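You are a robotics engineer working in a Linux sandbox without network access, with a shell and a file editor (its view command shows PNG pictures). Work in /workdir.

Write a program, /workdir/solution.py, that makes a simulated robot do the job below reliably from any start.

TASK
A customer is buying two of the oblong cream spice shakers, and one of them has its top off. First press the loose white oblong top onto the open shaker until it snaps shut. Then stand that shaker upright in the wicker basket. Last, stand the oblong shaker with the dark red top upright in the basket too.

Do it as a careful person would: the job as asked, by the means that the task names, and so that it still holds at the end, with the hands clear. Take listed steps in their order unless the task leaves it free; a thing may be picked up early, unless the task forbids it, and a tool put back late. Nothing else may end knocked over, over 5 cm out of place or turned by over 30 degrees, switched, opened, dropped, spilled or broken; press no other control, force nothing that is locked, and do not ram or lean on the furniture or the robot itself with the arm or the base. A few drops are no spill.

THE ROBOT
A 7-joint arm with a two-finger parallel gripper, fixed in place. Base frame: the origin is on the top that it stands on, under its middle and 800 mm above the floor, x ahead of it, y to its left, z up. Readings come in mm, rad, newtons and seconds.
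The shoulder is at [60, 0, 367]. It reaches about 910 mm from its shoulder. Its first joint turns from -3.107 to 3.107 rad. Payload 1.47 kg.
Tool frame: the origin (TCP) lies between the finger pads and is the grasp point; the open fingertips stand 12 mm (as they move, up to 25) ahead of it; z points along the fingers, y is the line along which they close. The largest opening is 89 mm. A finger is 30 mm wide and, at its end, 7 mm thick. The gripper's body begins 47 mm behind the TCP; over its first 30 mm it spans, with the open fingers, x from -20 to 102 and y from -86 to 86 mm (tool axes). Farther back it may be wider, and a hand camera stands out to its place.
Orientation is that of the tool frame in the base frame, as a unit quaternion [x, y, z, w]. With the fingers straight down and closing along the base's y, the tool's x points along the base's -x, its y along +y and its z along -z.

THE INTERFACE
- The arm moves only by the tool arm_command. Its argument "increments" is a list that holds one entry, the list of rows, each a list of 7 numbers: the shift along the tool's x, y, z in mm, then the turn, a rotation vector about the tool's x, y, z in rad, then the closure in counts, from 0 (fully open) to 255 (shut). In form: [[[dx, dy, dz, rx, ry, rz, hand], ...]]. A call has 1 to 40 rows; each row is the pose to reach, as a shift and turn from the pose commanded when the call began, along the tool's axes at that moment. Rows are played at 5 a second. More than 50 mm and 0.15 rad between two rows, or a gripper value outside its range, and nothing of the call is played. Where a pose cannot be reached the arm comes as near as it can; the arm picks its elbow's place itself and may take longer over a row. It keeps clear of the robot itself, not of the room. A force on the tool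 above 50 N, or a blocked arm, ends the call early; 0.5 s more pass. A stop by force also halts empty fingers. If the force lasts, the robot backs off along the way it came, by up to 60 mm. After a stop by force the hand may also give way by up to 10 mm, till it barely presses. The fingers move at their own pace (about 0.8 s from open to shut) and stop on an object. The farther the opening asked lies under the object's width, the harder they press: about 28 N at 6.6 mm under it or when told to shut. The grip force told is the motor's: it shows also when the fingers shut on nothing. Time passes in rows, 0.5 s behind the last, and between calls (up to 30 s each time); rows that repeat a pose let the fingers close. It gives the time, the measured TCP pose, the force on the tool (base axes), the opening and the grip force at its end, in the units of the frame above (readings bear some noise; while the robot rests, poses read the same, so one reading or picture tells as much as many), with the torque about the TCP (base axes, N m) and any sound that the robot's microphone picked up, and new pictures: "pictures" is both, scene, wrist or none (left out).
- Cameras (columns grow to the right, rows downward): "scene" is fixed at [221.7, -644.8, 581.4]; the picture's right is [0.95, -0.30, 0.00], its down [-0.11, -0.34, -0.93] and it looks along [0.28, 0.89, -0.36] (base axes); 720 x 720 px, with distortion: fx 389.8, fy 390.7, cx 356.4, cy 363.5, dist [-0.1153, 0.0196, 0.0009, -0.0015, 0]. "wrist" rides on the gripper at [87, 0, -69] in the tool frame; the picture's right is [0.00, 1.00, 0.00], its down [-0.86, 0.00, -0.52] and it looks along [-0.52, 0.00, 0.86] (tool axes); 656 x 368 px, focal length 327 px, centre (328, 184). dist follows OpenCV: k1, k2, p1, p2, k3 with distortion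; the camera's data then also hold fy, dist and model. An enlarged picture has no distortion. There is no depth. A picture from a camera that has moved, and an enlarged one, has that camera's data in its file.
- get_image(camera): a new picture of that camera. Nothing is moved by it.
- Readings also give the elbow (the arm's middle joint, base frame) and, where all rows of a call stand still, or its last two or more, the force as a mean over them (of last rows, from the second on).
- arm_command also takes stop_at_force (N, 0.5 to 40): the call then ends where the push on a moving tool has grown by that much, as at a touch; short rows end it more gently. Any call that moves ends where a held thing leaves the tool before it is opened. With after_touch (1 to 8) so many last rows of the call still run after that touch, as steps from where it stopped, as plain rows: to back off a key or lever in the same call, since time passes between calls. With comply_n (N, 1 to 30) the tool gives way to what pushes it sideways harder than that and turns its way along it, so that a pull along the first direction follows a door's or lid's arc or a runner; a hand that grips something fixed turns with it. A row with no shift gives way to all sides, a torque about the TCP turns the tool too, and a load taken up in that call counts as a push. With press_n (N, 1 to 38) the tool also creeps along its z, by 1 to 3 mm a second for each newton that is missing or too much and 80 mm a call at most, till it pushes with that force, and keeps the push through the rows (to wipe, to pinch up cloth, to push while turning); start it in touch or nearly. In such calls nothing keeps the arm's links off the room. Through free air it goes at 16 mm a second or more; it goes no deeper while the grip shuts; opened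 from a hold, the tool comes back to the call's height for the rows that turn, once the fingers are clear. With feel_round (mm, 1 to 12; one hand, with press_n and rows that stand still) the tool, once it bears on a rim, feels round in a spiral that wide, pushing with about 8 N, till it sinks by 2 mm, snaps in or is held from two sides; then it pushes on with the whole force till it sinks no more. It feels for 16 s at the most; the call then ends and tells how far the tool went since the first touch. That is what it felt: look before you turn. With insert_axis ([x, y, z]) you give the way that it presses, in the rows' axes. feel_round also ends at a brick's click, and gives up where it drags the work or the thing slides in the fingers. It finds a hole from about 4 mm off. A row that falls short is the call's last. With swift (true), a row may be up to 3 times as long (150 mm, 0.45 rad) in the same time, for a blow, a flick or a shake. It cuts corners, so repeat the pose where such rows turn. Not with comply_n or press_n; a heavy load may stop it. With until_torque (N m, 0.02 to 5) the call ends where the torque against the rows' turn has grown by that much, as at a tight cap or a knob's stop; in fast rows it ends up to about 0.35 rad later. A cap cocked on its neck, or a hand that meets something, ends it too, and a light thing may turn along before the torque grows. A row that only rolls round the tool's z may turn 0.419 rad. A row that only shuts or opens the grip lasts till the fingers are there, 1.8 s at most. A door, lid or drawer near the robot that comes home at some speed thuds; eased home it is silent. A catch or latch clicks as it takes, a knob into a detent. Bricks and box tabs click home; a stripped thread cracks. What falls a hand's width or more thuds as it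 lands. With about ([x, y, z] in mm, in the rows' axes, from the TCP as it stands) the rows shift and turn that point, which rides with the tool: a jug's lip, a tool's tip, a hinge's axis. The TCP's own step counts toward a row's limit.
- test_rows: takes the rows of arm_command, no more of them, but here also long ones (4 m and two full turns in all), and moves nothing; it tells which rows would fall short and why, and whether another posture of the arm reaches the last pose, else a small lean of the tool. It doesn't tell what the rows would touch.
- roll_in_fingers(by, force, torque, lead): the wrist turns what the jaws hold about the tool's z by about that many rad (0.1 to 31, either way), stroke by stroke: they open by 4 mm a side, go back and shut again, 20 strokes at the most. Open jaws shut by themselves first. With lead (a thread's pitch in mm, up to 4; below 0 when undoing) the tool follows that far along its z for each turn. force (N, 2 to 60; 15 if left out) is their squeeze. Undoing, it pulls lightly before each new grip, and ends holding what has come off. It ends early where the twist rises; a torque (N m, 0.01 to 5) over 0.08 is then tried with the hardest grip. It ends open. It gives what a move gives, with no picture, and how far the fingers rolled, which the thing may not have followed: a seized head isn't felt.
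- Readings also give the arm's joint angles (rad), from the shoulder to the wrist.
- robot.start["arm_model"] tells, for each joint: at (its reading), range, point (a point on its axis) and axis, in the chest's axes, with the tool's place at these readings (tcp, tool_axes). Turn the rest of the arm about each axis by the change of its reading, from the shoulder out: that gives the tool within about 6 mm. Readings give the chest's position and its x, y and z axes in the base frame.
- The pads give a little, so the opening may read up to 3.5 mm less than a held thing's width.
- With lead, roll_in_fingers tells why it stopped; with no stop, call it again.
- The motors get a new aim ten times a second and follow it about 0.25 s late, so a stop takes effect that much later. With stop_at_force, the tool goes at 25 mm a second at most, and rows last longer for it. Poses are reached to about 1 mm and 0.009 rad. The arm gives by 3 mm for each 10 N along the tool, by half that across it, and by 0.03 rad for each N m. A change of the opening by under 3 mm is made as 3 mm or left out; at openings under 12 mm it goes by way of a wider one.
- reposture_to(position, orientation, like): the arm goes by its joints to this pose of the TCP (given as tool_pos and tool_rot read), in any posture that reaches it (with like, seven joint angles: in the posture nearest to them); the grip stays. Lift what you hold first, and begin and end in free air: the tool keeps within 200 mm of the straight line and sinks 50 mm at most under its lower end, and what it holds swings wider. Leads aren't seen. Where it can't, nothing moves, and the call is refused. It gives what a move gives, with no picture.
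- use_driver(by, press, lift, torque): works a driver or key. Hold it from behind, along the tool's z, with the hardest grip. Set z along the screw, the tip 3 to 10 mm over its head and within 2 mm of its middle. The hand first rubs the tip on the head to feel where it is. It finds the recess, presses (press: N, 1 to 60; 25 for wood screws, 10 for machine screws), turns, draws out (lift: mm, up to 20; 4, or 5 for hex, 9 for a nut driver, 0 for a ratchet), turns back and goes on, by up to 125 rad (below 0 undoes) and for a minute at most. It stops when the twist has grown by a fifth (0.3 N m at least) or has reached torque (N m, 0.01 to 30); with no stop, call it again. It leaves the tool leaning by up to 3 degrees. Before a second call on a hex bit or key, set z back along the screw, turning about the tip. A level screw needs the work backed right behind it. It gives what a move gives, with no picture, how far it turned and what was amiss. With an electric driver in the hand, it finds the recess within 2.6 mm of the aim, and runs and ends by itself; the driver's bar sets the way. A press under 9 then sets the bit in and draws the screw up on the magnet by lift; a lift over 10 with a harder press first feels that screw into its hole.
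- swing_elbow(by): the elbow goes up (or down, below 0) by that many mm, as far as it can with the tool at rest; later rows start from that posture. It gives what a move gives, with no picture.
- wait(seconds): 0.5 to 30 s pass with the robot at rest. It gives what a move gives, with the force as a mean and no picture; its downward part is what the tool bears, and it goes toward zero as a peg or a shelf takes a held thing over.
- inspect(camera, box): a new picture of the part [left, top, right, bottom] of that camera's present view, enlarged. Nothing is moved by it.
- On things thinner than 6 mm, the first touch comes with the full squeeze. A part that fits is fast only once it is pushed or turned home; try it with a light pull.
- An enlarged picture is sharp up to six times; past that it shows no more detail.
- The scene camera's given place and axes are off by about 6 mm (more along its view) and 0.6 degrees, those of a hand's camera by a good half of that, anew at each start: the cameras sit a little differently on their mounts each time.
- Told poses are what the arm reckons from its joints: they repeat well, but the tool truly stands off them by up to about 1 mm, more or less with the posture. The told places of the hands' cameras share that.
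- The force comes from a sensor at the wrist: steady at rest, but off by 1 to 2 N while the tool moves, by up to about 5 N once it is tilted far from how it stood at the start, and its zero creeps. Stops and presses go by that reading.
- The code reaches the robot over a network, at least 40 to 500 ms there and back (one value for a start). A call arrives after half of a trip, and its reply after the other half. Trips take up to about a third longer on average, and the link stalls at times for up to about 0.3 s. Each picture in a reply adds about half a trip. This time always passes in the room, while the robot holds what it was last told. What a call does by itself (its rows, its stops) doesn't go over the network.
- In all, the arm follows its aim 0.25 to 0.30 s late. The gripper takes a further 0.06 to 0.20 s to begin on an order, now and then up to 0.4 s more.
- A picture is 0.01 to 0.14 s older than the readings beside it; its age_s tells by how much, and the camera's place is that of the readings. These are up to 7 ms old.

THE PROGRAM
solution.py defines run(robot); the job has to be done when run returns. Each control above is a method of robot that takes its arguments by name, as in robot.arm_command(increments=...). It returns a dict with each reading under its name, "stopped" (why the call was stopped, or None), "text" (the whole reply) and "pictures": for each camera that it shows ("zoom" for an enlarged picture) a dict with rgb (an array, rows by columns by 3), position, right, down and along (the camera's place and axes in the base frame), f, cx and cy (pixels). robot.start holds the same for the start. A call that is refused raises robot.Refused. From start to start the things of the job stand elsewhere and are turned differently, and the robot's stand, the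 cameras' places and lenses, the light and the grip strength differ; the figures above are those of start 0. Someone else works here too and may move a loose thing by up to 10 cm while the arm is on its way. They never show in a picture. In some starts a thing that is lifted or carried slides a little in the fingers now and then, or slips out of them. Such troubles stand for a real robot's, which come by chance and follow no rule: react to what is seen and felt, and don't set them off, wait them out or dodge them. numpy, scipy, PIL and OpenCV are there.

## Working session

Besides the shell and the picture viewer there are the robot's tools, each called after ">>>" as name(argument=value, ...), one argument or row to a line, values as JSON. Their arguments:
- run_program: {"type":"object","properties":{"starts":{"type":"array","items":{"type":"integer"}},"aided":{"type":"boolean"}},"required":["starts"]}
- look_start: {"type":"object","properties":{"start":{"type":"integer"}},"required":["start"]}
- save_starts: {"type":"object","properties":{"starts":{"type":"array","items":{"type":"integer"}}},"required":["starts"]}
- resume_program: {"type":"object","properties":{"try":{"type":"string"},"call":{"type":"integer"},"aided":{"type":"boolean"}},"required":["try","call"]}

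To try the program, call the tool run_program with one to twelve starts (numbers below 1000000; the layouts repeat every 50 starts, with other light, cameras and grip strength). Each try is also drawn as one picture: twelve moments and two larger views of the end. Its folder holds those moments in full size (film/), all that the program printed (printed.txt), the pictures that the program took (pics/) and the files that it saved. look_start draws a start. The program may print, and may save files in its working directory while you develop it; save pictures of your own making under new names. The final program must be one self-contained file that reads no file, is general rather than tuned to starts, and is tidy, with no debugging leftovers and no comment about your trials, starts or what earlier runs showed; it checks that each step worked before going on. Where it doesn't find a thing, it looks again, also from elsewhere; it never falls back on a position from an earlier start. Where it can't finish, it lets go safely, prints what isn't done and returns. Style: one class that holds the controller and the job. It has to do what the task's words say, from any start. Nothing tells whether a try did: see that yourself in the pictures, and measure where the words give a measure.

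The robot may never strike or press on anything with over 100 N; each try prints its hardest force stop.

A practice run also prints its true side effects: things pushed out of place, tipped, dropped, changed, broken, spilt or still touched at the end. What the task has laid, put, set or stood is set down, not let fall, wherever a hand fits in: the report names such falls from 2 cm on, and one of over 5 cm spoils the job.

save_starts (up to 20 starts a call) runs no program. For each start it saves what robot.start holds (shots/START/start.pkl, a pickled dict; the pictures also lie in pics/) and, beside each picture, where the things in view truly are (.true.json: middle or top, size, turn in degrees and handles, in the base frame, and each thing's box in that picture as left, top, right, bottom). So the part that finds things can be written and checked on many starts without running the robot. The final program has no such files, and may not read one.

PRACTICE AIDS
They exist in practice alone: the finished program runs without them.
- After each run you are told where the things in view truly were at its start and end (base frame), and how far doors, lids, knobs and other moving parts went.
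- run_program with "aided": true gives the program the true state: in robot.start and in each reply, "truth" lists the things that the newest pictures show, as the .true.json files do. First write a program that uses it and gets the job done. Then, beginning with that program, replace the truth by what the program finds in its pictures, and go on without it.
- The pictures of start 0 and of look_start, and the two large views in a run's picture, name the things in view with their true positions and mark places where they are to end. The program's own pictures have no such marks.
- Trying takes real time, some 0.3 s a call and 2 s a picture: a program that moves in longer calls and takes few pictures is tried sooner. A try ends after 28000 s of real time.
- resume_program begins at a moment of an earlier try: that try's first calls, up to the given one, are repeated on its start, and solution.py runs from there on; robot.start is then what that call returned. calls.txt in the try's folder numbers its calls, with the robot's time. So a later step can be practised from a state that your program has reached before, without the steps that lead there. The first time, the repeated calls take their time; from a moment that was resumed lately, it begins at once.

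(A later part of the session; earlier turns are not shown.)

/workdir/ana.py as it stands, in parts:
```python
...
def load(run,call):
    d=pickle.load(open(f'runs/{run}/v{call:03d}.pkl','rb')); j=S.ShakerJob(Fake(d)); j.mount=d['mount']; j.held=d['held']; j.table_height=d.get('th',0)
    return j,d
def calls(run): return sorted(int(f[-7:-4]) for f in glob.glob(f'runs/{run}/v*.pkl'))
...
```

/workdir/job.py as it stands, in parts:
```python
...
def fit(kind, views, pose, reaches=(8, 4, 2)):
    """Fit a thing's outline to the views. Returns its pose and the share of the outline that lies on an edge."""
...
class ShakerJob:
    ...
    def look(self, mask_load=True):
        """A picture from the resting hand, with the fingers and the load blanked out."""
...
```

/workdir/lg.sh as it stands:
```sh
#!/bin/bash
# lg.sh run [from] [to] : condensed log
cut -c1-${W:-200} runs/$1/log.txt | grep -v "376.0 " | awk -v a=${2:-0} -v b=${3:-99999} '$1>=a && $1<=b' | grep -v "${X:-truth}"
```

View /tmp/a.png

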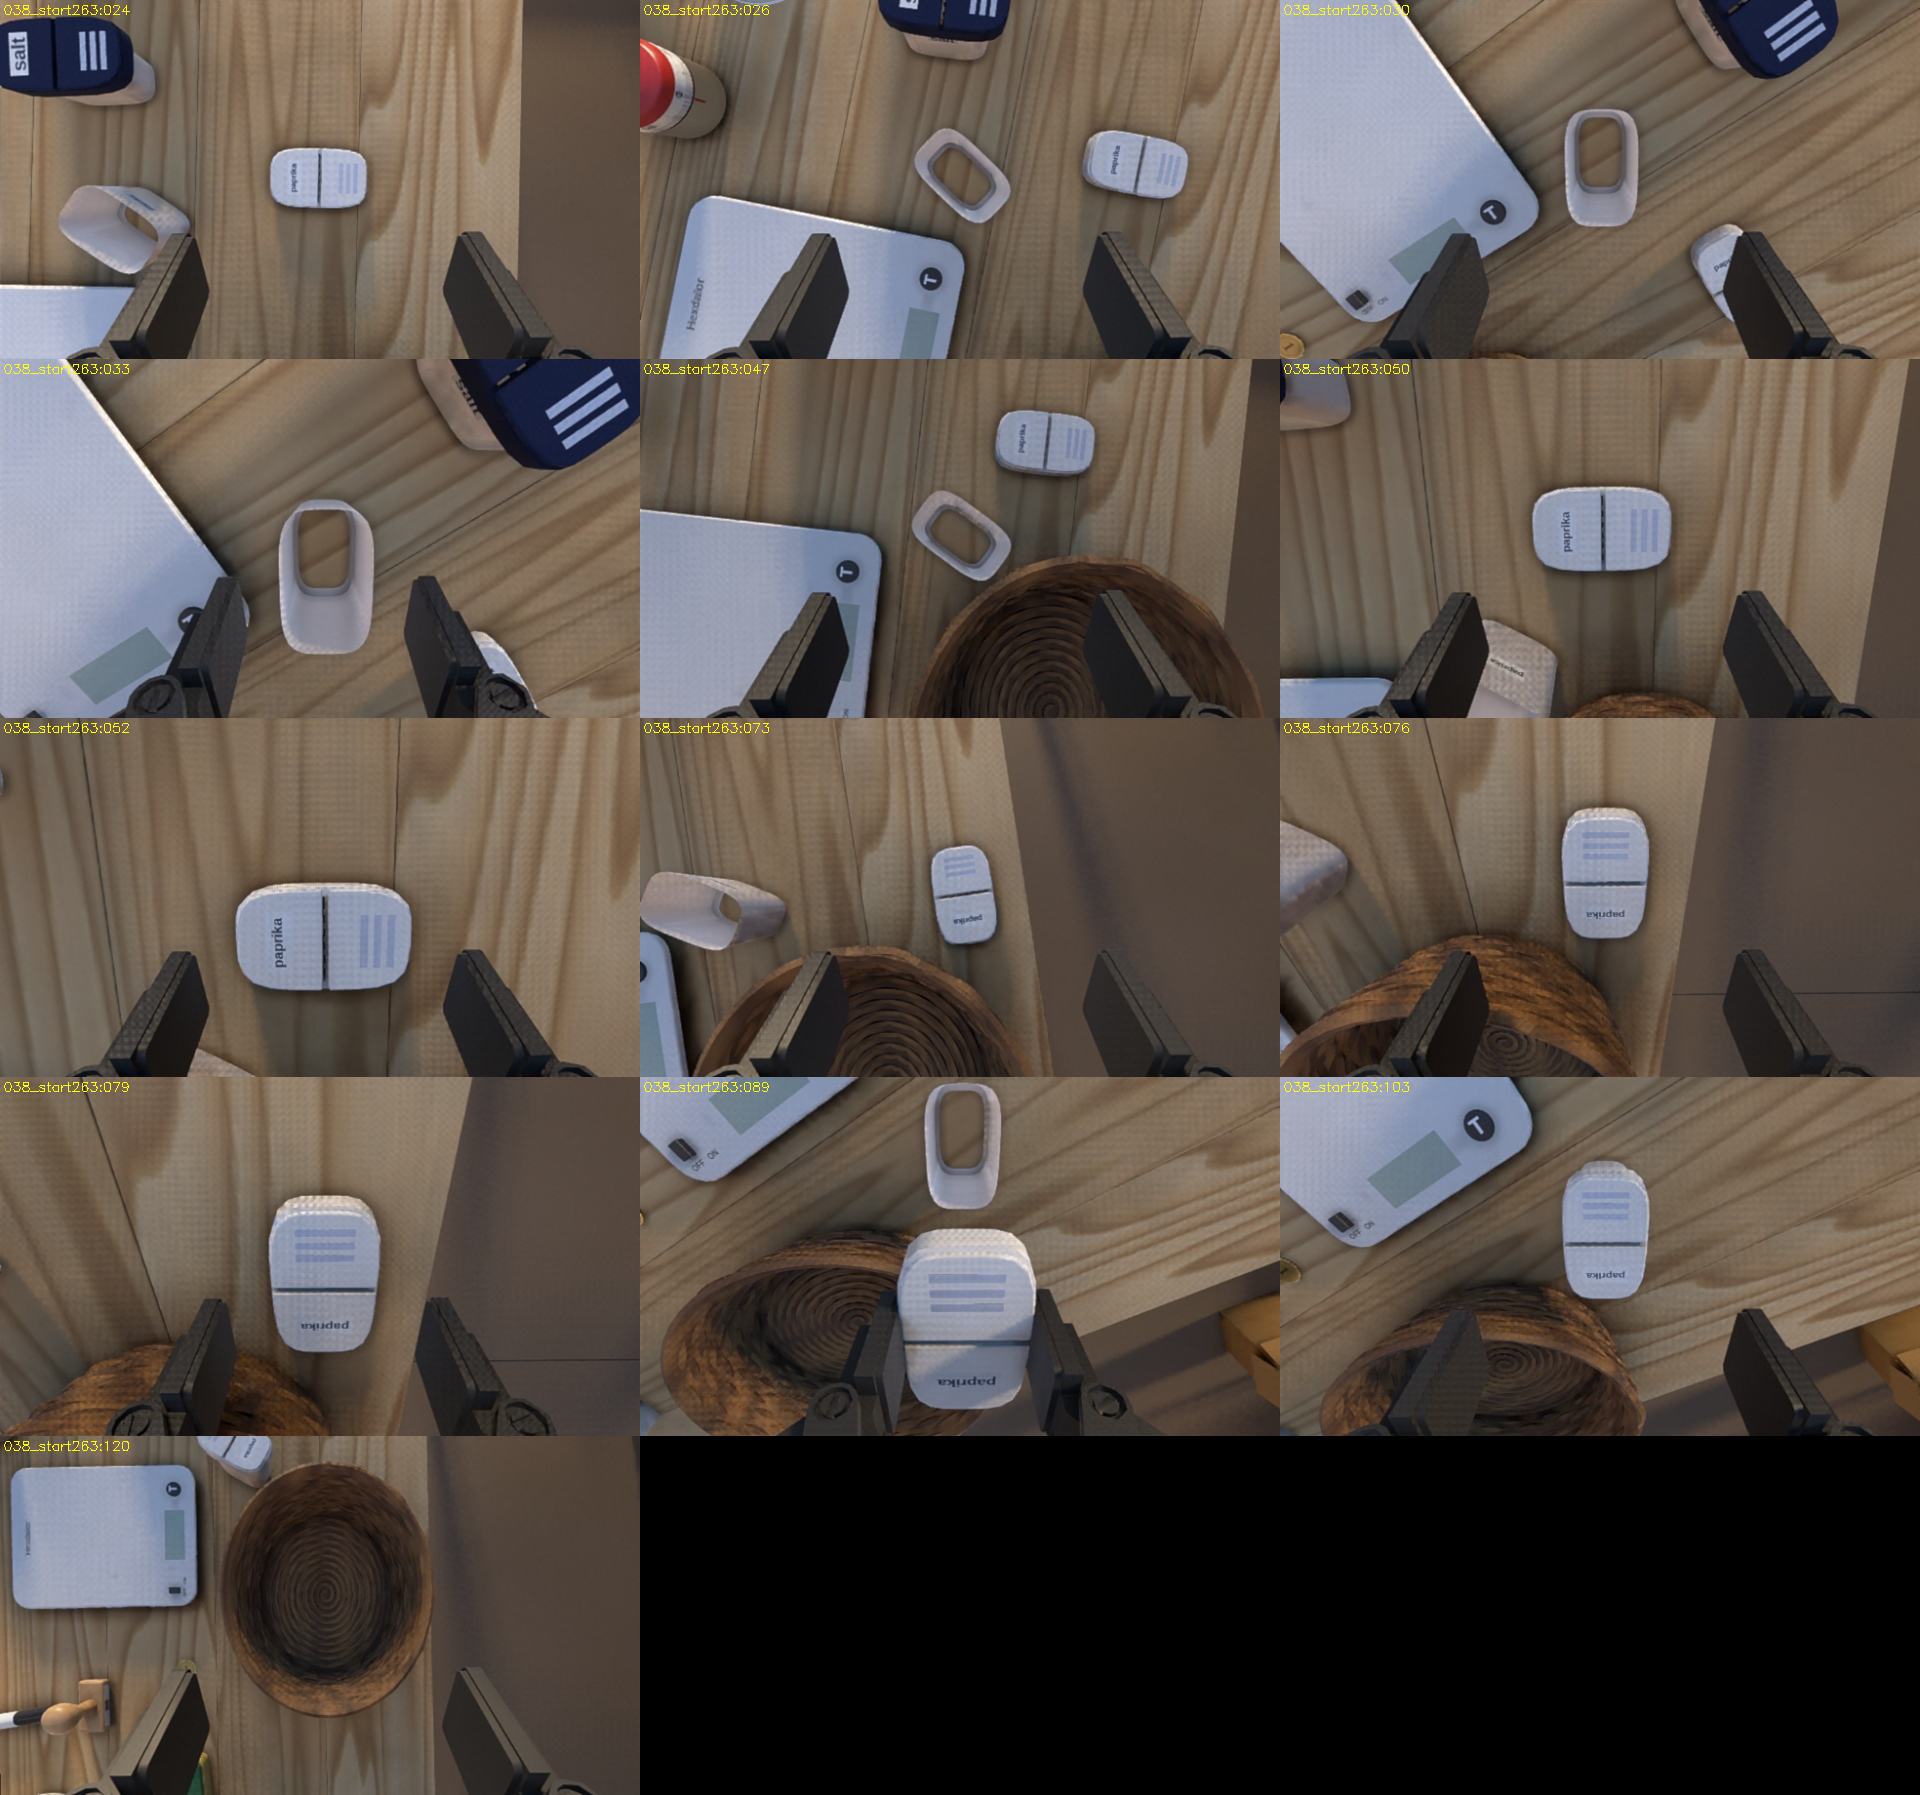

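```bash
cd /workdir && python3 - <<'E'
from ana import *
run='038_start263'
for c in calls(run):
    if c<15 or c>121: continue
    j,d=load(run,c)
    if not j.mount.known: j.mount=pickle.load(open(f'runs/{run}/v024.pkl','rb'))['mount']
    v=j.look()
    print(c,[ (np.round(f[[0,1,3]],2).tolist(),round(q,2)) for p in ([568,-7,0,.157],[590,-17,0,0]) for f,q in [S.fit('basket',[v],np.array(p,float),(1.5,))]],np.round(d['q'],2))
E
W=230 ./lg.sh 038_start263 54 86 | grep -v "choose_site {"; sed -n 56,74p runs/038_start263/calls.txt | tr '\n' ';'
```

```text
15 [([565.78, -8.57, 0.14], np.float64(0.64)), ([588.97, -15.43, -0.01], np.float64(0.55))] [ 0.01 -1.02 -0.01  2.86 -0.02  0.76  0.01]
17 [([566.14, -8.37, 0.14], np.float64(0.54)), ([589.73, -15.37, -0.03], np.float64(0.35))] [ 0.29 -1.03  0.06  2.87  0.09  0.76 -0.05]
19 [([565.77, -8.67, 0.12], np.float64(0.62)), ([592.54, -15.85, -0.11], np.float64(0.29))] [ 0.24 -0.16  0.11  2.29  0.04  0.47 -0.02]
21 [([568.0, -7.0, 0.16], 0.0), ([590.0, -17.0, 0.0], 0.0)] [ 0.27  0.52  0.1   1.42 -0.08  0.67  0.04]
24 [([568.0, -7.0, 0.16], 0.0), ([590.0, -17.0, 0.0], 0.0)] [ 0.02  0.84  0.    1.53 -0.    0.23 -0.  ]
26 [([568.0, -7.0, 0.16], 0.0), ([590.0, -17.0, 0.0], 0.0)] [ 0.19  0.78  0.02  1.64 -0.04  0.18  0.03]
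30 [([568.0, -7.0, 0.16], 0.0), ([590.0, -17.0, 0.0], 0.0)] [-0.09  1.12  0.4   1.01 -0.15  0.86 -0.86]
33 [([568.0, -7.0, 0.16], 0.0), ([590.0, -17.0, 0.0], 0.0)] [-0.04  1.25  0.39  0.88 -0.16  0.85 -0.86]
47 [([568.0, -7.0, 0.16], 0.0), ([590.0, -17.0, 0.0], 0.0)] [ 0.13  0.62 -0.02  1.93  0.04  0.04 -0.04]
50 [([568.0, -7.0, 0.16], 0.0), ([590.0, -17.0, 0.0], 0.0)] [ 0.06  1.09 -0.05  1.17  0.06  0.53  0.  ]
52 [([568.0, -7.0, 0.16], 0.0), ([590.0, -17.0, 0.0], 0.0)] [ 0.06  1.27 -0.05  0.97  0.06  0.56  0.01]
73 [([568.0, -7.0, 0.16], 0.0), ([590.0, -17.0, 0.0], 0.0)] [-0.04  0.6  -0.07  1.97  0.32  0.03 -0.26]
76 [([568.0, -7.0, 0.16], 0.0), ([590.0, -17.0, 0.0], 0.0)] [-0.05  1.06 -0.15  1.08  0.15  1.   -0.21]
79 [([568.0, -7.0, 0.16], 0.0), ([590.0, -17.0, 0.0], 0.0)] [-0.06  1.15 -0.14  1.05  0.16  0.95 -0.21]
89 [([566.27, -5.58, 0.1], np.float64(0.22)), ([587.09, -18.07, -0.05], np.float64(0.5))] [ 0.02  0.91  0.06  1.17 -0.06  1.07 -0.96]
103 [([567.81, -7.4, 0.15], np.float64(0.21)), ([591.27, -13.64, 0.07], np.float64(0.3))] [ 0.08  1.06  0.07  0.94 -0.07  1.15 -0.9 ]
120 [([569.09, -7.2, 0.12], np.float64(0.28)), ([587.95, -17.36, -0.03], np.float64(0.77))] [-0.13 -0.24  0.12  2.62  0.08  0.22 -0.06]
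  54  102.2           *  {'stop_at_force': 3} tcp [838.0, 20.1, 16.0] F [0.6, -0.2, 0.5] w 88.8 stopped in row 8: the force on the tool changed by as much as was asked; the commanded pos
  55  103.0          = feel_table True 
  55  103.0          table_height -0.48
  57  105.4        = pick {kind=top, pose=[839.3 20.1 21.8 -0.00 0.35], lean=0.35, width=78, yaw=1.57, opening=89.00, offset=[-7.5 -0.29 20.8], square=False, cost=0.77} 
  57  105.4       put_down {place=[740.0 -96.6 0.00], pose=[740.3 -96.7 22.1 1.57 0.35], cost=1.14, enclosed=False}
  57  105.4         travel [740.3 -96.7 36.1 1.57 0.35]
  64  117.1         *  {'stop_at_force': 3} tcp [740.4, -97.0, 21.9] F [0.3, 0.2, 0.5] w 78.0 stopped in row 10: the force on the tool changed by as much as was asked; the commanded po
  67  121.3       locate top
  67  121.3         travel [701.8 -91.2 160.9 -0.14 0.55]
  73  129.2         fit top [740.0 -96.6 0.00 3.14] -> [740.2 -97.3 0.00 3.14] 179.9deg q=0.96
  73  129.2     pick top
  73  129.2       travel [740.2 -97.3 99.6 -0.00 0.00]
  76  133.5       fit top [740.2 -97.3 0.00 3.14] -> [740.2 -98.0 0.00 3.14] 179.8deg q=0.97
  79  137.5       fit top [740.2 -98.0 0.00 3.14] -> [740.4 -98.0 0.00 3.14] 179.8deg q=0.97
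  80  139.2       *  {'stop_at_force': 6} tcp [740.1, -97.9, 29.9] F [0.1, 0.3, -0.1] w 70.7 
  80  139.2       feel_table
  81  141.5         *  {'stop_at_force': 3} tcp [740.0, -97.8, 18.0] F [0.1, -0.2, 0.3] w 70.7 stopped in row 9: the force on the tool changed by as much as was asked; the commanded pos
  82  142.3        = feel_table True 
  82  142.3        table_height -0.37
  84  144.7      = pick {kind=top, pose=[740.2 -97.3 24.6 -0.00 0.00], lean=0.00, width=47.00, yaw=0, opening=71.00, offset=[-0.44 -0.39 24.3], square=True, cost=-1.99} 
  84  144.7   seat_top
  84  144.7     aim_top
  84  144.7       travel [733.8 40.4 161.3 1.05 0.00]
56 103.8 s arm_command;57 105.4 s arm_command;58 107.8 s arm_command;59 109.0 s arm_command;60 110.4 s arm_command;61 112.0 s arm_command;62 113.5 s arm_command;63 114.5 s arm_command;64 117.1 s arm_command;65 118.7 s arm_command;66 119.9 s arm_command;67 121.3 s arm_command;68 122.3 s arm_command;69 123.6 s arm_command;70 125.2 s arm_command;71 126.7 s arm_command;72 128.2 s arm_command;73 129.2 s arm_command;74 131.3 s arm_command;
```

```bash
cd /workdir && wc -l job.py && cat job.py | sed -n 1,420p
```

```text
1078 job.py
"""Snap the white top onto the open shaker, then stand that shaker and the red-topped one in the basket.

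Lengths are in mm and angles in rad. A thing's pose is (x, y, z of its foot, yaw of its long axis).
The hand's pose is (x, y, z, heading, lean): its camera side faces the heading, and the lean tips
the fingers from straight down toward the heading.
"""
from itertools import product
from types import SimpleNamespace as Record

import cv2
import numpy as np
from scipy.ndimage import distance_transform_edt
from scipy.optimize import least_squares, minimize
from scipy.spatial.transform import Rotation

SHOULDER = np.array([60.0, 0.0, 367.0])
CAMERA = np.array([87.0, 0.0, -69.0])
WRIST = 247.0  # how far the wrist's bend lies behind the TCP
UP = np.array([0.0, 0.0, 1.0])
RISE = np.array([0.0, 0.0, 1.0, 0.0, 0.0])
LOOK_DOWN = 0.545  # the lean at which the hand camera looks straight down
TURN_LEAN = np.radians(55)  # rolled by half a turn at this lean, the hand turns a flat load well past upright
FULL_OPENING = 89.0
CLEAR_HEIGHT = 300.0  # from here up the hand is above all that stands on the table
SURVEY_HEIGHT = 376.0
SURVEY_STEP = 0.35
CELL = 2.0  # of the maps of the table
SEAT = 52.0  # height of the top's lower edge where it sits loosely on the shaker
BASKET_FLOOR = 7.0
ATTEMPTS = 8

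# layers: (height, half length, half width) of rounded oblongs, the widest first; power: their squareness;
# cue: what sets the thing off from the table; levels: the heights at which it is searched for;
# hollow: half sizes of an inner edge; sure: the rating from which a find counts.
SHAPES = {
    'open': Record(name='open shaker', layers=((60, 32.1, 19.6), (1, 29.2, 17.8)), power=3.9, cue='pale',
                   levels=(15, 35, 55), hollow=(24, 12), sure=0.4),
    'top': Record(name='white top', layers=((11, 39, 23.5), (0.5, 39, 23.5), (15, 37.3, 22.5)), power=3.8,
                  cue='pale', levels=(4, 11), hollow=None, sure=0.62),
    'white': Record(name='white-topped shaker', layers=((62, 39, 23.5), (51.5, 39, 23.5), (66, 37.3, 22.5)),
                    power=3.8, cue='pale', levels=(56, 66), hollow=None, sure=0.55),
    'red': Record(name='red-topped shaker', layers=((61, 49.8, 23.5), (51.5, 49.8, 23.5), (66, 47.3, 22.1)),
                  power=3.9, cue='red', levels=(56, 66), hollow=None, sure=0.5),
    'basket': Record(name='basket', layers=((79, 131, 106.5),), power=2.0, cue='dark',
                     levels=(79,), hollow=None, sure=0.4),
}


# ---------------------------------------------------------------- geometry

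def wrap(angle, period=2 * np.pi):
    return (angle + period / 2) % period - period / 2


def spin(angle):
    c, s = np.cos(angle), np.sin(angle)
    return np.array([[c, -s, 0], [s, c, 0], [0, 0, 1]])


def bearing(point):
    return np.arctan2(point[..., 1], point[..., 0] - SHOULDER[0])


def radius(point):
    return np.hypot(point[..., 1], point[..., 0] - SHOULDER[0])


def tool_axes(heading, lean):
    c, s = np.cos(lean), np.sin(lean)
    return spin(heading) @ np.array([[c, 0, s], [0, -1, 0], [s, 0, -c]])


def reachable(tcp, heading, lean, spare=7):
    """Whether the wrist lies within the arm's span, with some to spare, and the last joint has room."""
    along = tool_axes(heading, lean)[:, 2]
    wrist = tcp - WRIST * along - SHOULDER
    ahead = wrist @ along
    span = np.hypot(ahead, np.linalg.norm(wrist - ahead[..., None] * along, axis=-1) - 76)
    return (span <= 648 - spare) & (span >= 125) & (np.abs(wrap(heading - bearing(tcp))) < 1.8)


def drawn_in(pose):
    """The pose, moved toward the robot if it lies beyond the arm's span."""
    pose = np.array(pose, float)
    while radius(pose) > 550 and not reachable(pose[:3], pose[3], pose[4]):
        pose[:3] -= 3 * spin(bearing(pose))[:, 0]
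    return pose


def path(start, goal, step):
    """Hand poses up to the goal; the hand turns by way of facing outward, and long ways go round the robot."""
    start, goal = np.array(start, float), np.array(goal, float)
    for pose in (start, goal):
        pose[3] = bearing(pose) + wrap(pose[3] - bearing(pose))
    change = goal - start
    length = np.linalg.norm(change[:3])
    long_way = np.linalg.norm(change[:2]) > 150
    sweep = bearing(goal) - bearing(start)
    if long_way:
        length = max(length, np.linalg.norm([radius(goal) - radius(start), change[2],
                                             sweep * max(radius(goal), radius(start))]))
    count = int(np.ceil(max(length / step, np.hypot(*change[3:]) / 0.12, 1)))
    share = np.arange(1, count + 1) / count
    poses = start + share[:, None] * change
    if long_way:
        reach = radius(start) + share * (radius(goal) - radius(start))
        angle = bearing(start) + share * sweep
        poses[:, 0], poses[:, 1] = SHOULDER[0] + reach * np.cos(angle), reach * np.sin(angle)
    return poses


def fingertip(opening):
    """How far the fingertips stand ahead of the TCP; they swing forward as they close."""
    return np.sqrt(55 ** 2 - (opening / 2 - 9) ** 2) - 30


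def block(xs, ys, zs):
    """Points on the faces of a box."""
    axes = [np.linspace(low, high, int(np.ceil((high - low) / 13)) + 1) for low, high in (xs, ys, zs)]
    points = np.stack(np.meshgrid(*axes), -1).reshape(-1, 3)
    return points[((points == points.min(0)) | (points == points.max(0))).any(1)]


def hand_points(opening):
    """The hand's outer shape in tool axes: fingers and their links, body, camera, cable box, and the wrist's bend."""
    half, tip = opening / 2, fingertip(opening)
    finger = np.vstack([block((-15, 15), (half, half + 8), (tip - 18, tip)),
                        block((-15, 15), (half, half + 16), (tip - 42, tip - 18)),
                        block((-18, 18), (half, half + 40), (-80, tip - 46))])
    return np.vstack([finger, finger * [1, -1, 1], block((-20, 102), (-46, 46), (-80, -47)),
                      block((-75, 40), (-36, 36), (-135, -77)), block((-45, 45), (-36, 36), (-200, -135)),
                      oblong(85, 85, 2, 24)[0] - 205 * UP, oblong(125, 125, 2, 36)[0] - WRIST * UP])


def oblong(length, width, power, count):
    """Evenly spaced points on a rounded oblong of these half sizes, and their outward normals."""
    angle = np.linspace(0, 2 * np.pi, 721)
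    unit = np.c_[np.cos(angle), np.sin(angle)]
    unit /= (np.abs(unit) ** power).sum(1, keepdims=True) ** (1 / power)
    arc = np.r_[0, np.cumsum(np.linalg.norm(np.diff(unit * [length, width], axis=0), axis=1))]
    stops = (np.arange(count) + 0.5) / count * arc[-1]
    unit = np.c_[np.interp(stops, arc, unit[:, 0]), np.interp(stops, arc, unit[:, 1]), np.zeros(count)]
    normals = np.sign(unit) * np.abs(unit) ** (power - 1) / [length, width, 1]
    return unit * [length, width, 0], normals / np.linalg.norm(normals, axis=1, keepdims=True)


def footprint(kind, margin):
    _, length, width = SHAPES[kind].layers[0]
    return oblong(length + margin, width + margin, SHAPES[kind].power, 36)[0]


def silhouette(kind, eye):
    """The points of a thing that form its outline as seen from the eye, and their normals, in its own axes."""
    shape = SHAPES[kind]
    _, length, width = shape.layers[0]
    points, normals = oblong(length, width, shape.power, 72)
    stack = np.array([points * [a / length, b / width, 0] + z * UP for z, a, b in shape.layers])
    spread = ((stack - eye) * normals).sum(-1) / (eye[2] - stack[..., 2])
    return stack[spread.argmax(0), np.arange(len(points))], normals


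# ---------------------------------------------------------------- pictures

def blur(image, sigma):
    return cv2.GaussianBlur(image, (2 * int(2.5 * sigma) + 1,) * 2, sigma)


def disc(size):
    return cv2.getStructuringElement(cv2.MORPH_ELLIPSE, (2 * int(size / CELL) + 1,) * 2)


def project(view, points):
    local = (points - view.eye) @ view.axes.T
    return view.centre + view.f * local[..., :2] / np.maximum(local[..., 2:], 1)


def sample(image, pixels):
    """The image's values at an array (rows, columns, 2) of pixels; NaN outside."""
    return cv2.remap(image, pixels.astype(np.float32), None, cv2.INTER_LINEAR, borderValue=np.nan)


def cues(rgb):
    """Maps in which the things stand out from the wood, in sun and shade alike."""
    r, g, b = np.log(rgb.astype(np.float32) + 6).transpose(2, 0, 1)
    grey = (r + g + b) / 3
    detail = blur(grey, 0.9) - blur(grey, 4)
    gloom = np.maximum(np.median(g) - 0.55 - g, 0)
    return {'pale': blur(2 * b - 1.5 * r - 2.5 * gloom, 0.8), 'red': blur(2 * (r - g), 0.8),
            'dark': blur(-b, 1.5), 'grain': detail / np.sqrt(blur(detail ** 2, 5) + 0.012 ** 2)}


def sharpness(rgb):
    """How sharply the colour changes at each pixel, whichever side is the brighter."""
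    slopes = np.gradient(blur(np.log(rgb.astype(np.float32) + 6), 0.8), axis=(0, 1))
    return np.log1p(np.sqrt(np.square(slopes).sum((0, 3))) / 0.04)


def find_edges(view, kind, pose, reach):
    """Look across the expected outline, up to reach either way, for the steepest fall of the thing's cue."""
    turn = spin(pose[3])
    points, normals = silhouette(kind, (view.eye - pose[:3]) @ turn)
    placed = pose[:3] + points @ turn.T
    pixels = project(view, placed)
    tangent = project(view, placed + np.cross(UP, normals) @ turn.T) - pixels
    across = tangent[:, ::-1] * [-1, 1] / np.maximum(np.linalg.norm(tangent, axis=1, keepdims=True), 1e-6)
    span = np.clip(reach * view.f / np.linalg.norm(placed.mean(0) - view.eye), 2.5, 40)
    steps = np.arange(-int(2 * span) - 3, int(2 * span) + 4) / 2
    profile = sample(view.cues[SHAPES[kind].cue], pixels[:, None] + steps[:, None] * across[:, None])
    fall, steps = profile[:, :-4] - profile[:, 4:], steps[2:-2]
    seen = np.isfinite(fall[:, np.abs(steps) <= 2.5]).all(1)
    fall = np.nan_to_num(fall)
    best = (fall * (1 - 0.5 * (steps / span) ** 2))[:, 1:-1].argmax(1) + 1
    before, peak, after = (fall[np.arange(len(best)), best + k] for k in (-1, 0, 1))
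    offset = steps[best] + np.clip((after - before) / np.maximum(4 * (2 * peak - before - after), 1e-6), -0.5, 0.5)
    return Record(view=view, points=points, pixels=pixels + offset[:, None] * across, across=across,
                  seen=seen, weight=np.clip(peak / 0.22, 0, 1) * seen)


def fit(kind, views, pose, reaches=(8, 4, 2)):
    """Fit a thing's outline to the views. Returns its pose and the share of the outline that lies on an edge."""
    coarse = 2.5 if kind == 'basket' else 1.0
    pose = np.array(pose, float)

    def misses(change):
        place, turn = pose[:3] + [change[0], change[1], 0], spin(pose[3] + change[2] / 40)
        gaps = [((project(e.view, place + e.points @ turn.T) - e.pixels) * e.across).sum(1) for e in edges]
        return (np.concatenate(gaps) + change[3]) / coarse

    for reach in reaches:
        edges = [find_edges(view, kind, pose, reach * coarse) for view in views]
        edges = [e for e in edges if e.seen.mean() > 0.25]
        if not edges:
            return pose, 0.0
        weight = np.concatenate([e.weight for e in edges])
        # The fourth unknown is how much fatter the picture's blur makes the outline.
        change = least_squares(lambda c: np.r_[misses(c) * weight, c[:3] * 0.03, np.full(6, 0.4 * c[3])],
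                               np.zeros(4), loss='soft_l1' if reach > 5 else 'cauchy', f_scale=0.8, max_nfev=20).x
        on_edge = weight * np.exp(-0.5 * (misses(change) / 1.3) ** 2)
        pose = pose + [change[0], change[1], 0, change[2] / 40]
    return pose, on_edge.sum() / sum(e.seen.sum() for e in edges)


def find_hinge(view, pose):
    """The top's pose, slid lengthwise and turned until its dark hinge line lies across its middle."""
    shifts, turns = (grid.ravel() for grid in np.meshgrid(np.arange(-12, 12, 0.25), np.arange(-0.16, 0.16, 0.005)))
    along, across = np.broadcast_arrays(shifts[:, None] - np.outer(turns, range(-19, 20)), np.arange(-19, 20))
    lines = np.dstack([along, across, np.full(along.shape, 15)])
    behind, on, ahead = (sample(view.cues['dark'], project(view, pose[:3] + (lines + [x, 0, 0]) @ spin(pose[3]).T))
                         for x in (-2.5, 0, 2.5))
    best = np.nan_to_num(on - np.maximum(behind, ahead)).mean(1).argmax()
    return pose + np.r_[shifts[best] * spin(pose[3])[:, 0], turns[best]]


def shows_sieve(view, pose):
    """Whether the top lies upside down: one half of it then shows the chequer of the sieve's holes."""
    patch = np.stack(np.broadcast_arrays(np.arange(5, 27)[:, None], np.arange(-12, 13), 4), -1)
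    halves = np.array([sample(view.cues['dark'], project(view, pose[:3] + patch @ spin(pose[3] + turn).T))
                       for turn in (0, np.pi)])
    steps = halves[:, 3:] - halves[:, :-3]
    return np.median(np.nan_to_num(np.abs(steps[..., 3:] - steps[..., :-3])), (1, 2)).max() > 0.045


class ShakerJob:
    """The controller, with what it knows of the table, and the job."""

    def __init__(self, robot):
        self.robot = robot
        self.closure = 0.0
        self.held = None
        self.snapped = False
        self.upturned = False
        self.mount = Record(shift=np.zeros(3), turn=np.zeros(3), zoom=1.0, known=False)
        self.table_height = 0.0
        self.columns = [0.0, SURVEY_STEP, -SURVEY_STEP]
        self.things = {}
        self.runners_up = {}
        self.heights = None
        self.read(robot.start)

    # ------------------------------------------------------------ the job

    def run(self):
        steps = [('press the white top onto the open shaker', self.close_shaker),
                 ('stand the white-topped shaker in the basket', lambda: self.stand_in_basket('white')),
                 ('stand the red-topped shaker in the basket', lambda: self.stand_in_basket('red'))]
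        while steps and self.attempt(steps[0][1]):
            steps.pop(0)
        try:
            self.let_go()
        except (RuntimeError, self.robot.Refused) as trouble:
            print('Could not withdraw:', trouble)
        print('Not done: ' + '; '.join(text for text, _ in steps) if steps else 'Done.')

    def attempt(self, step):
        """Try a step; after any trouble put down what is held, look the table over and try again."""
        troubled = False
        for _ in range(ATTEMPTS):
            try:
                if troubled or self.heights is None:
                    self.let_go()
                    self.survey()
                step()
                return True
            except (RuntimeError, self.robot.Refused) as trouble:
                print('Trouble:', trouble)
                troubled = True
        return False

    def close_shaker(self):
        if self.snapped:
            return
        if 'white' not in self.things:
            self.locate('top')
            if self.upturned:
                self.turn_top_over()
            self.locate('open')
            if not self.shaker_may_stay():
                self.bring_near('open')
            self.take_top()
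            if self.upturned:
                raise RuntimeError('the white top lies upside down')
            self.seat_top()
        self.press_top()

    def shaker_may_stay(self):
        """Whether the open shaker can be worked on from straight above and leaves room to fetch the top."""
        shaker = self.things['open']
        room = self.room_to_grip('open', shaker[None, :3], shaker[3], self.obstacles('open'))[0]
        return room > 3 and self.cost_of_top() < 2.0

    def bring_near(self, kind):
        """Move a thing to a free place that the hand can reach from straight above."""
        self.pick(kind)
        self.put_down(self.choose_site(self.held))
        self.locate(kind)

    def take_top(self):
        """Take the top across its width, where it can't swing in the fingers."""
        for _ in range(3):
            if self.choose_grasp('top').square:
                break
            self.bring_near('top')
        if not self.pick('top').square:
            raise RuntimeError('no square hold on the white top')

    def turn_top_over(self):
        """Hold the top by one end, roll the hand, stand the top on its other end and let it tip over."""
        self.take_top()
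        if not self.upturned:
            raise RuntimeError('the white top does not lie upside down after all')
        unrolled, roll = self.tool, -np.copysign(min(np.pi, 3 + abs(self.joints[6])), self.joints[6])
        try:
            self.glide(13 * spin(self.pose[3])[:, 0] + 140 * UP)
            self.rise(150)
            self.glide(turn=roll * UP)
            self.glide((80 - self.tcp[2]) * UP)
            self.glide((53 - self.tcp[2]) * UP, step=2, touch=3)
            self.held = None
            self.grip(FULL_OPENING)
            self.glide(-50 * self.tool[:, 2], step=8)
        finally:
            self.glide((170 - self.tcp[2]) * UP)
            x, y, _ = self.tool[:, 0] @ unrolled
            self.glide(turn=-(wrap(np.arctan2(y, x) - roll / 2) + roll / 2) * UP)
        self.locate('top')
        if self.upturned:
            raise RuntimeError('the white top did not tip over')

    def seat_top(self):
        """Lower the held top onto the rim until it sinks into its seat; a higher touch means that it missed."""
        for misses, nudge in enumerate([(0, 0), (0, 0), (0, 0.9), (0, -0.9), (1.8, 0), (-1.8, 0)]):
            seat = self.aim_top()
            seat[:2] += spin(seat[3])[:2, :2] @ nudge
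            self.move(np.r_[seat[:2], self.pose[2], seat[3:]])
            self.settle(seat + 12 * RISE)
            self.move(self.pose - (self.pose[2] - seat[2] + 3) * RISE, step=1.5, touch=3)
            if self.pose[2] < seat[2] + 1.8 + 0.5 * misses:
                self.things['white'] = self.things.pop('open')
                self.release()
                del self.things['top']
                return
            self.move(self.pose + 6 * RISE)
        raise RuntimeError('the top does not sink onto the rim')

    def aim_top(self):
        """Measure the rim and the held top in one picture. Returns the hand's pose that joins them."""
        rim, grasp = self.things['open'], self.held
        for _ in range(3):
            heading = bearing(rim) + wrap(rim[3] - bearing(rim), np.pi)
            seat = np.r_[rim[:3] + SEAT * UP - tool_axes(heading, grasp.lean) @ grasp.offset, heading, grasp.lean]
            back = np.r_[spin(heading) @ [-46, 0, 85], 0, 0]
            self.travel(seat + back)
            view = self.look(mask_load=False)
            expected, rim = rim, self.confirm('open', view)
            top = find_hinge(view, np.r_[self.tcp + self.tool @ (grasp.offset * [1, 0, 1]), self.pose[3]])
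            outlined, quality = fit('top', [view], top, (2, 1.5))
            top += quality * (outlined - top)  # against a pale background the outline counts for less
            grasp.offset, grasp.yaw = (top[:3] - self.tcp) @ self.tool, wrap(top[3] - self.pose[3], np.pi)
            if np.linalg.norm(rim[:2] - expected[:2]) < 5:
                break
        turn = wrap(rim[3] - top[3], np.pi)
        return np.r_[rim[:3] + SEAT * UP + spin(turn) @ (self.tcp - top[:3]), self.pose[3] + turn, grasp.lean]

    def press_top(self):
        """Press on the middle of the seated top with the shut fingertips, harder and harder, until it snaps."""
        shaker = self.things['white']
        heading = bearing(shaker) + wrap(shaker[3] - bearing(shaker), np.pi)
        self.travel([shaker[0], shaker[1], 150, heading, 0])
        shaker = self.confirm('white', self.look())
        on_top = np.r_[shaker[:2], SEAT + 15 + fingertip(0), heading, 0]
        self.grip(0)
        self.settle(on_top + 14 * RISE)
        self.move(on_top - 5 * RISE, step=2, touch=3)
        if abs(self.pose[2] - on_top[2]) < 3.2:
            for force in (14, 22, 30, 38, 38):
                if not self.snapped:
                    self.command([[0] * 6 + [self.closure]] * 6, press_n=force, comply_n=2)
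            for force in (12, 2):
                self.command([[0] * 6 + [self.closure]] * 5, press_n=force, comply_n=2)
        self.move(self.pose + 50 * RISE, step=10, exact=False)
```

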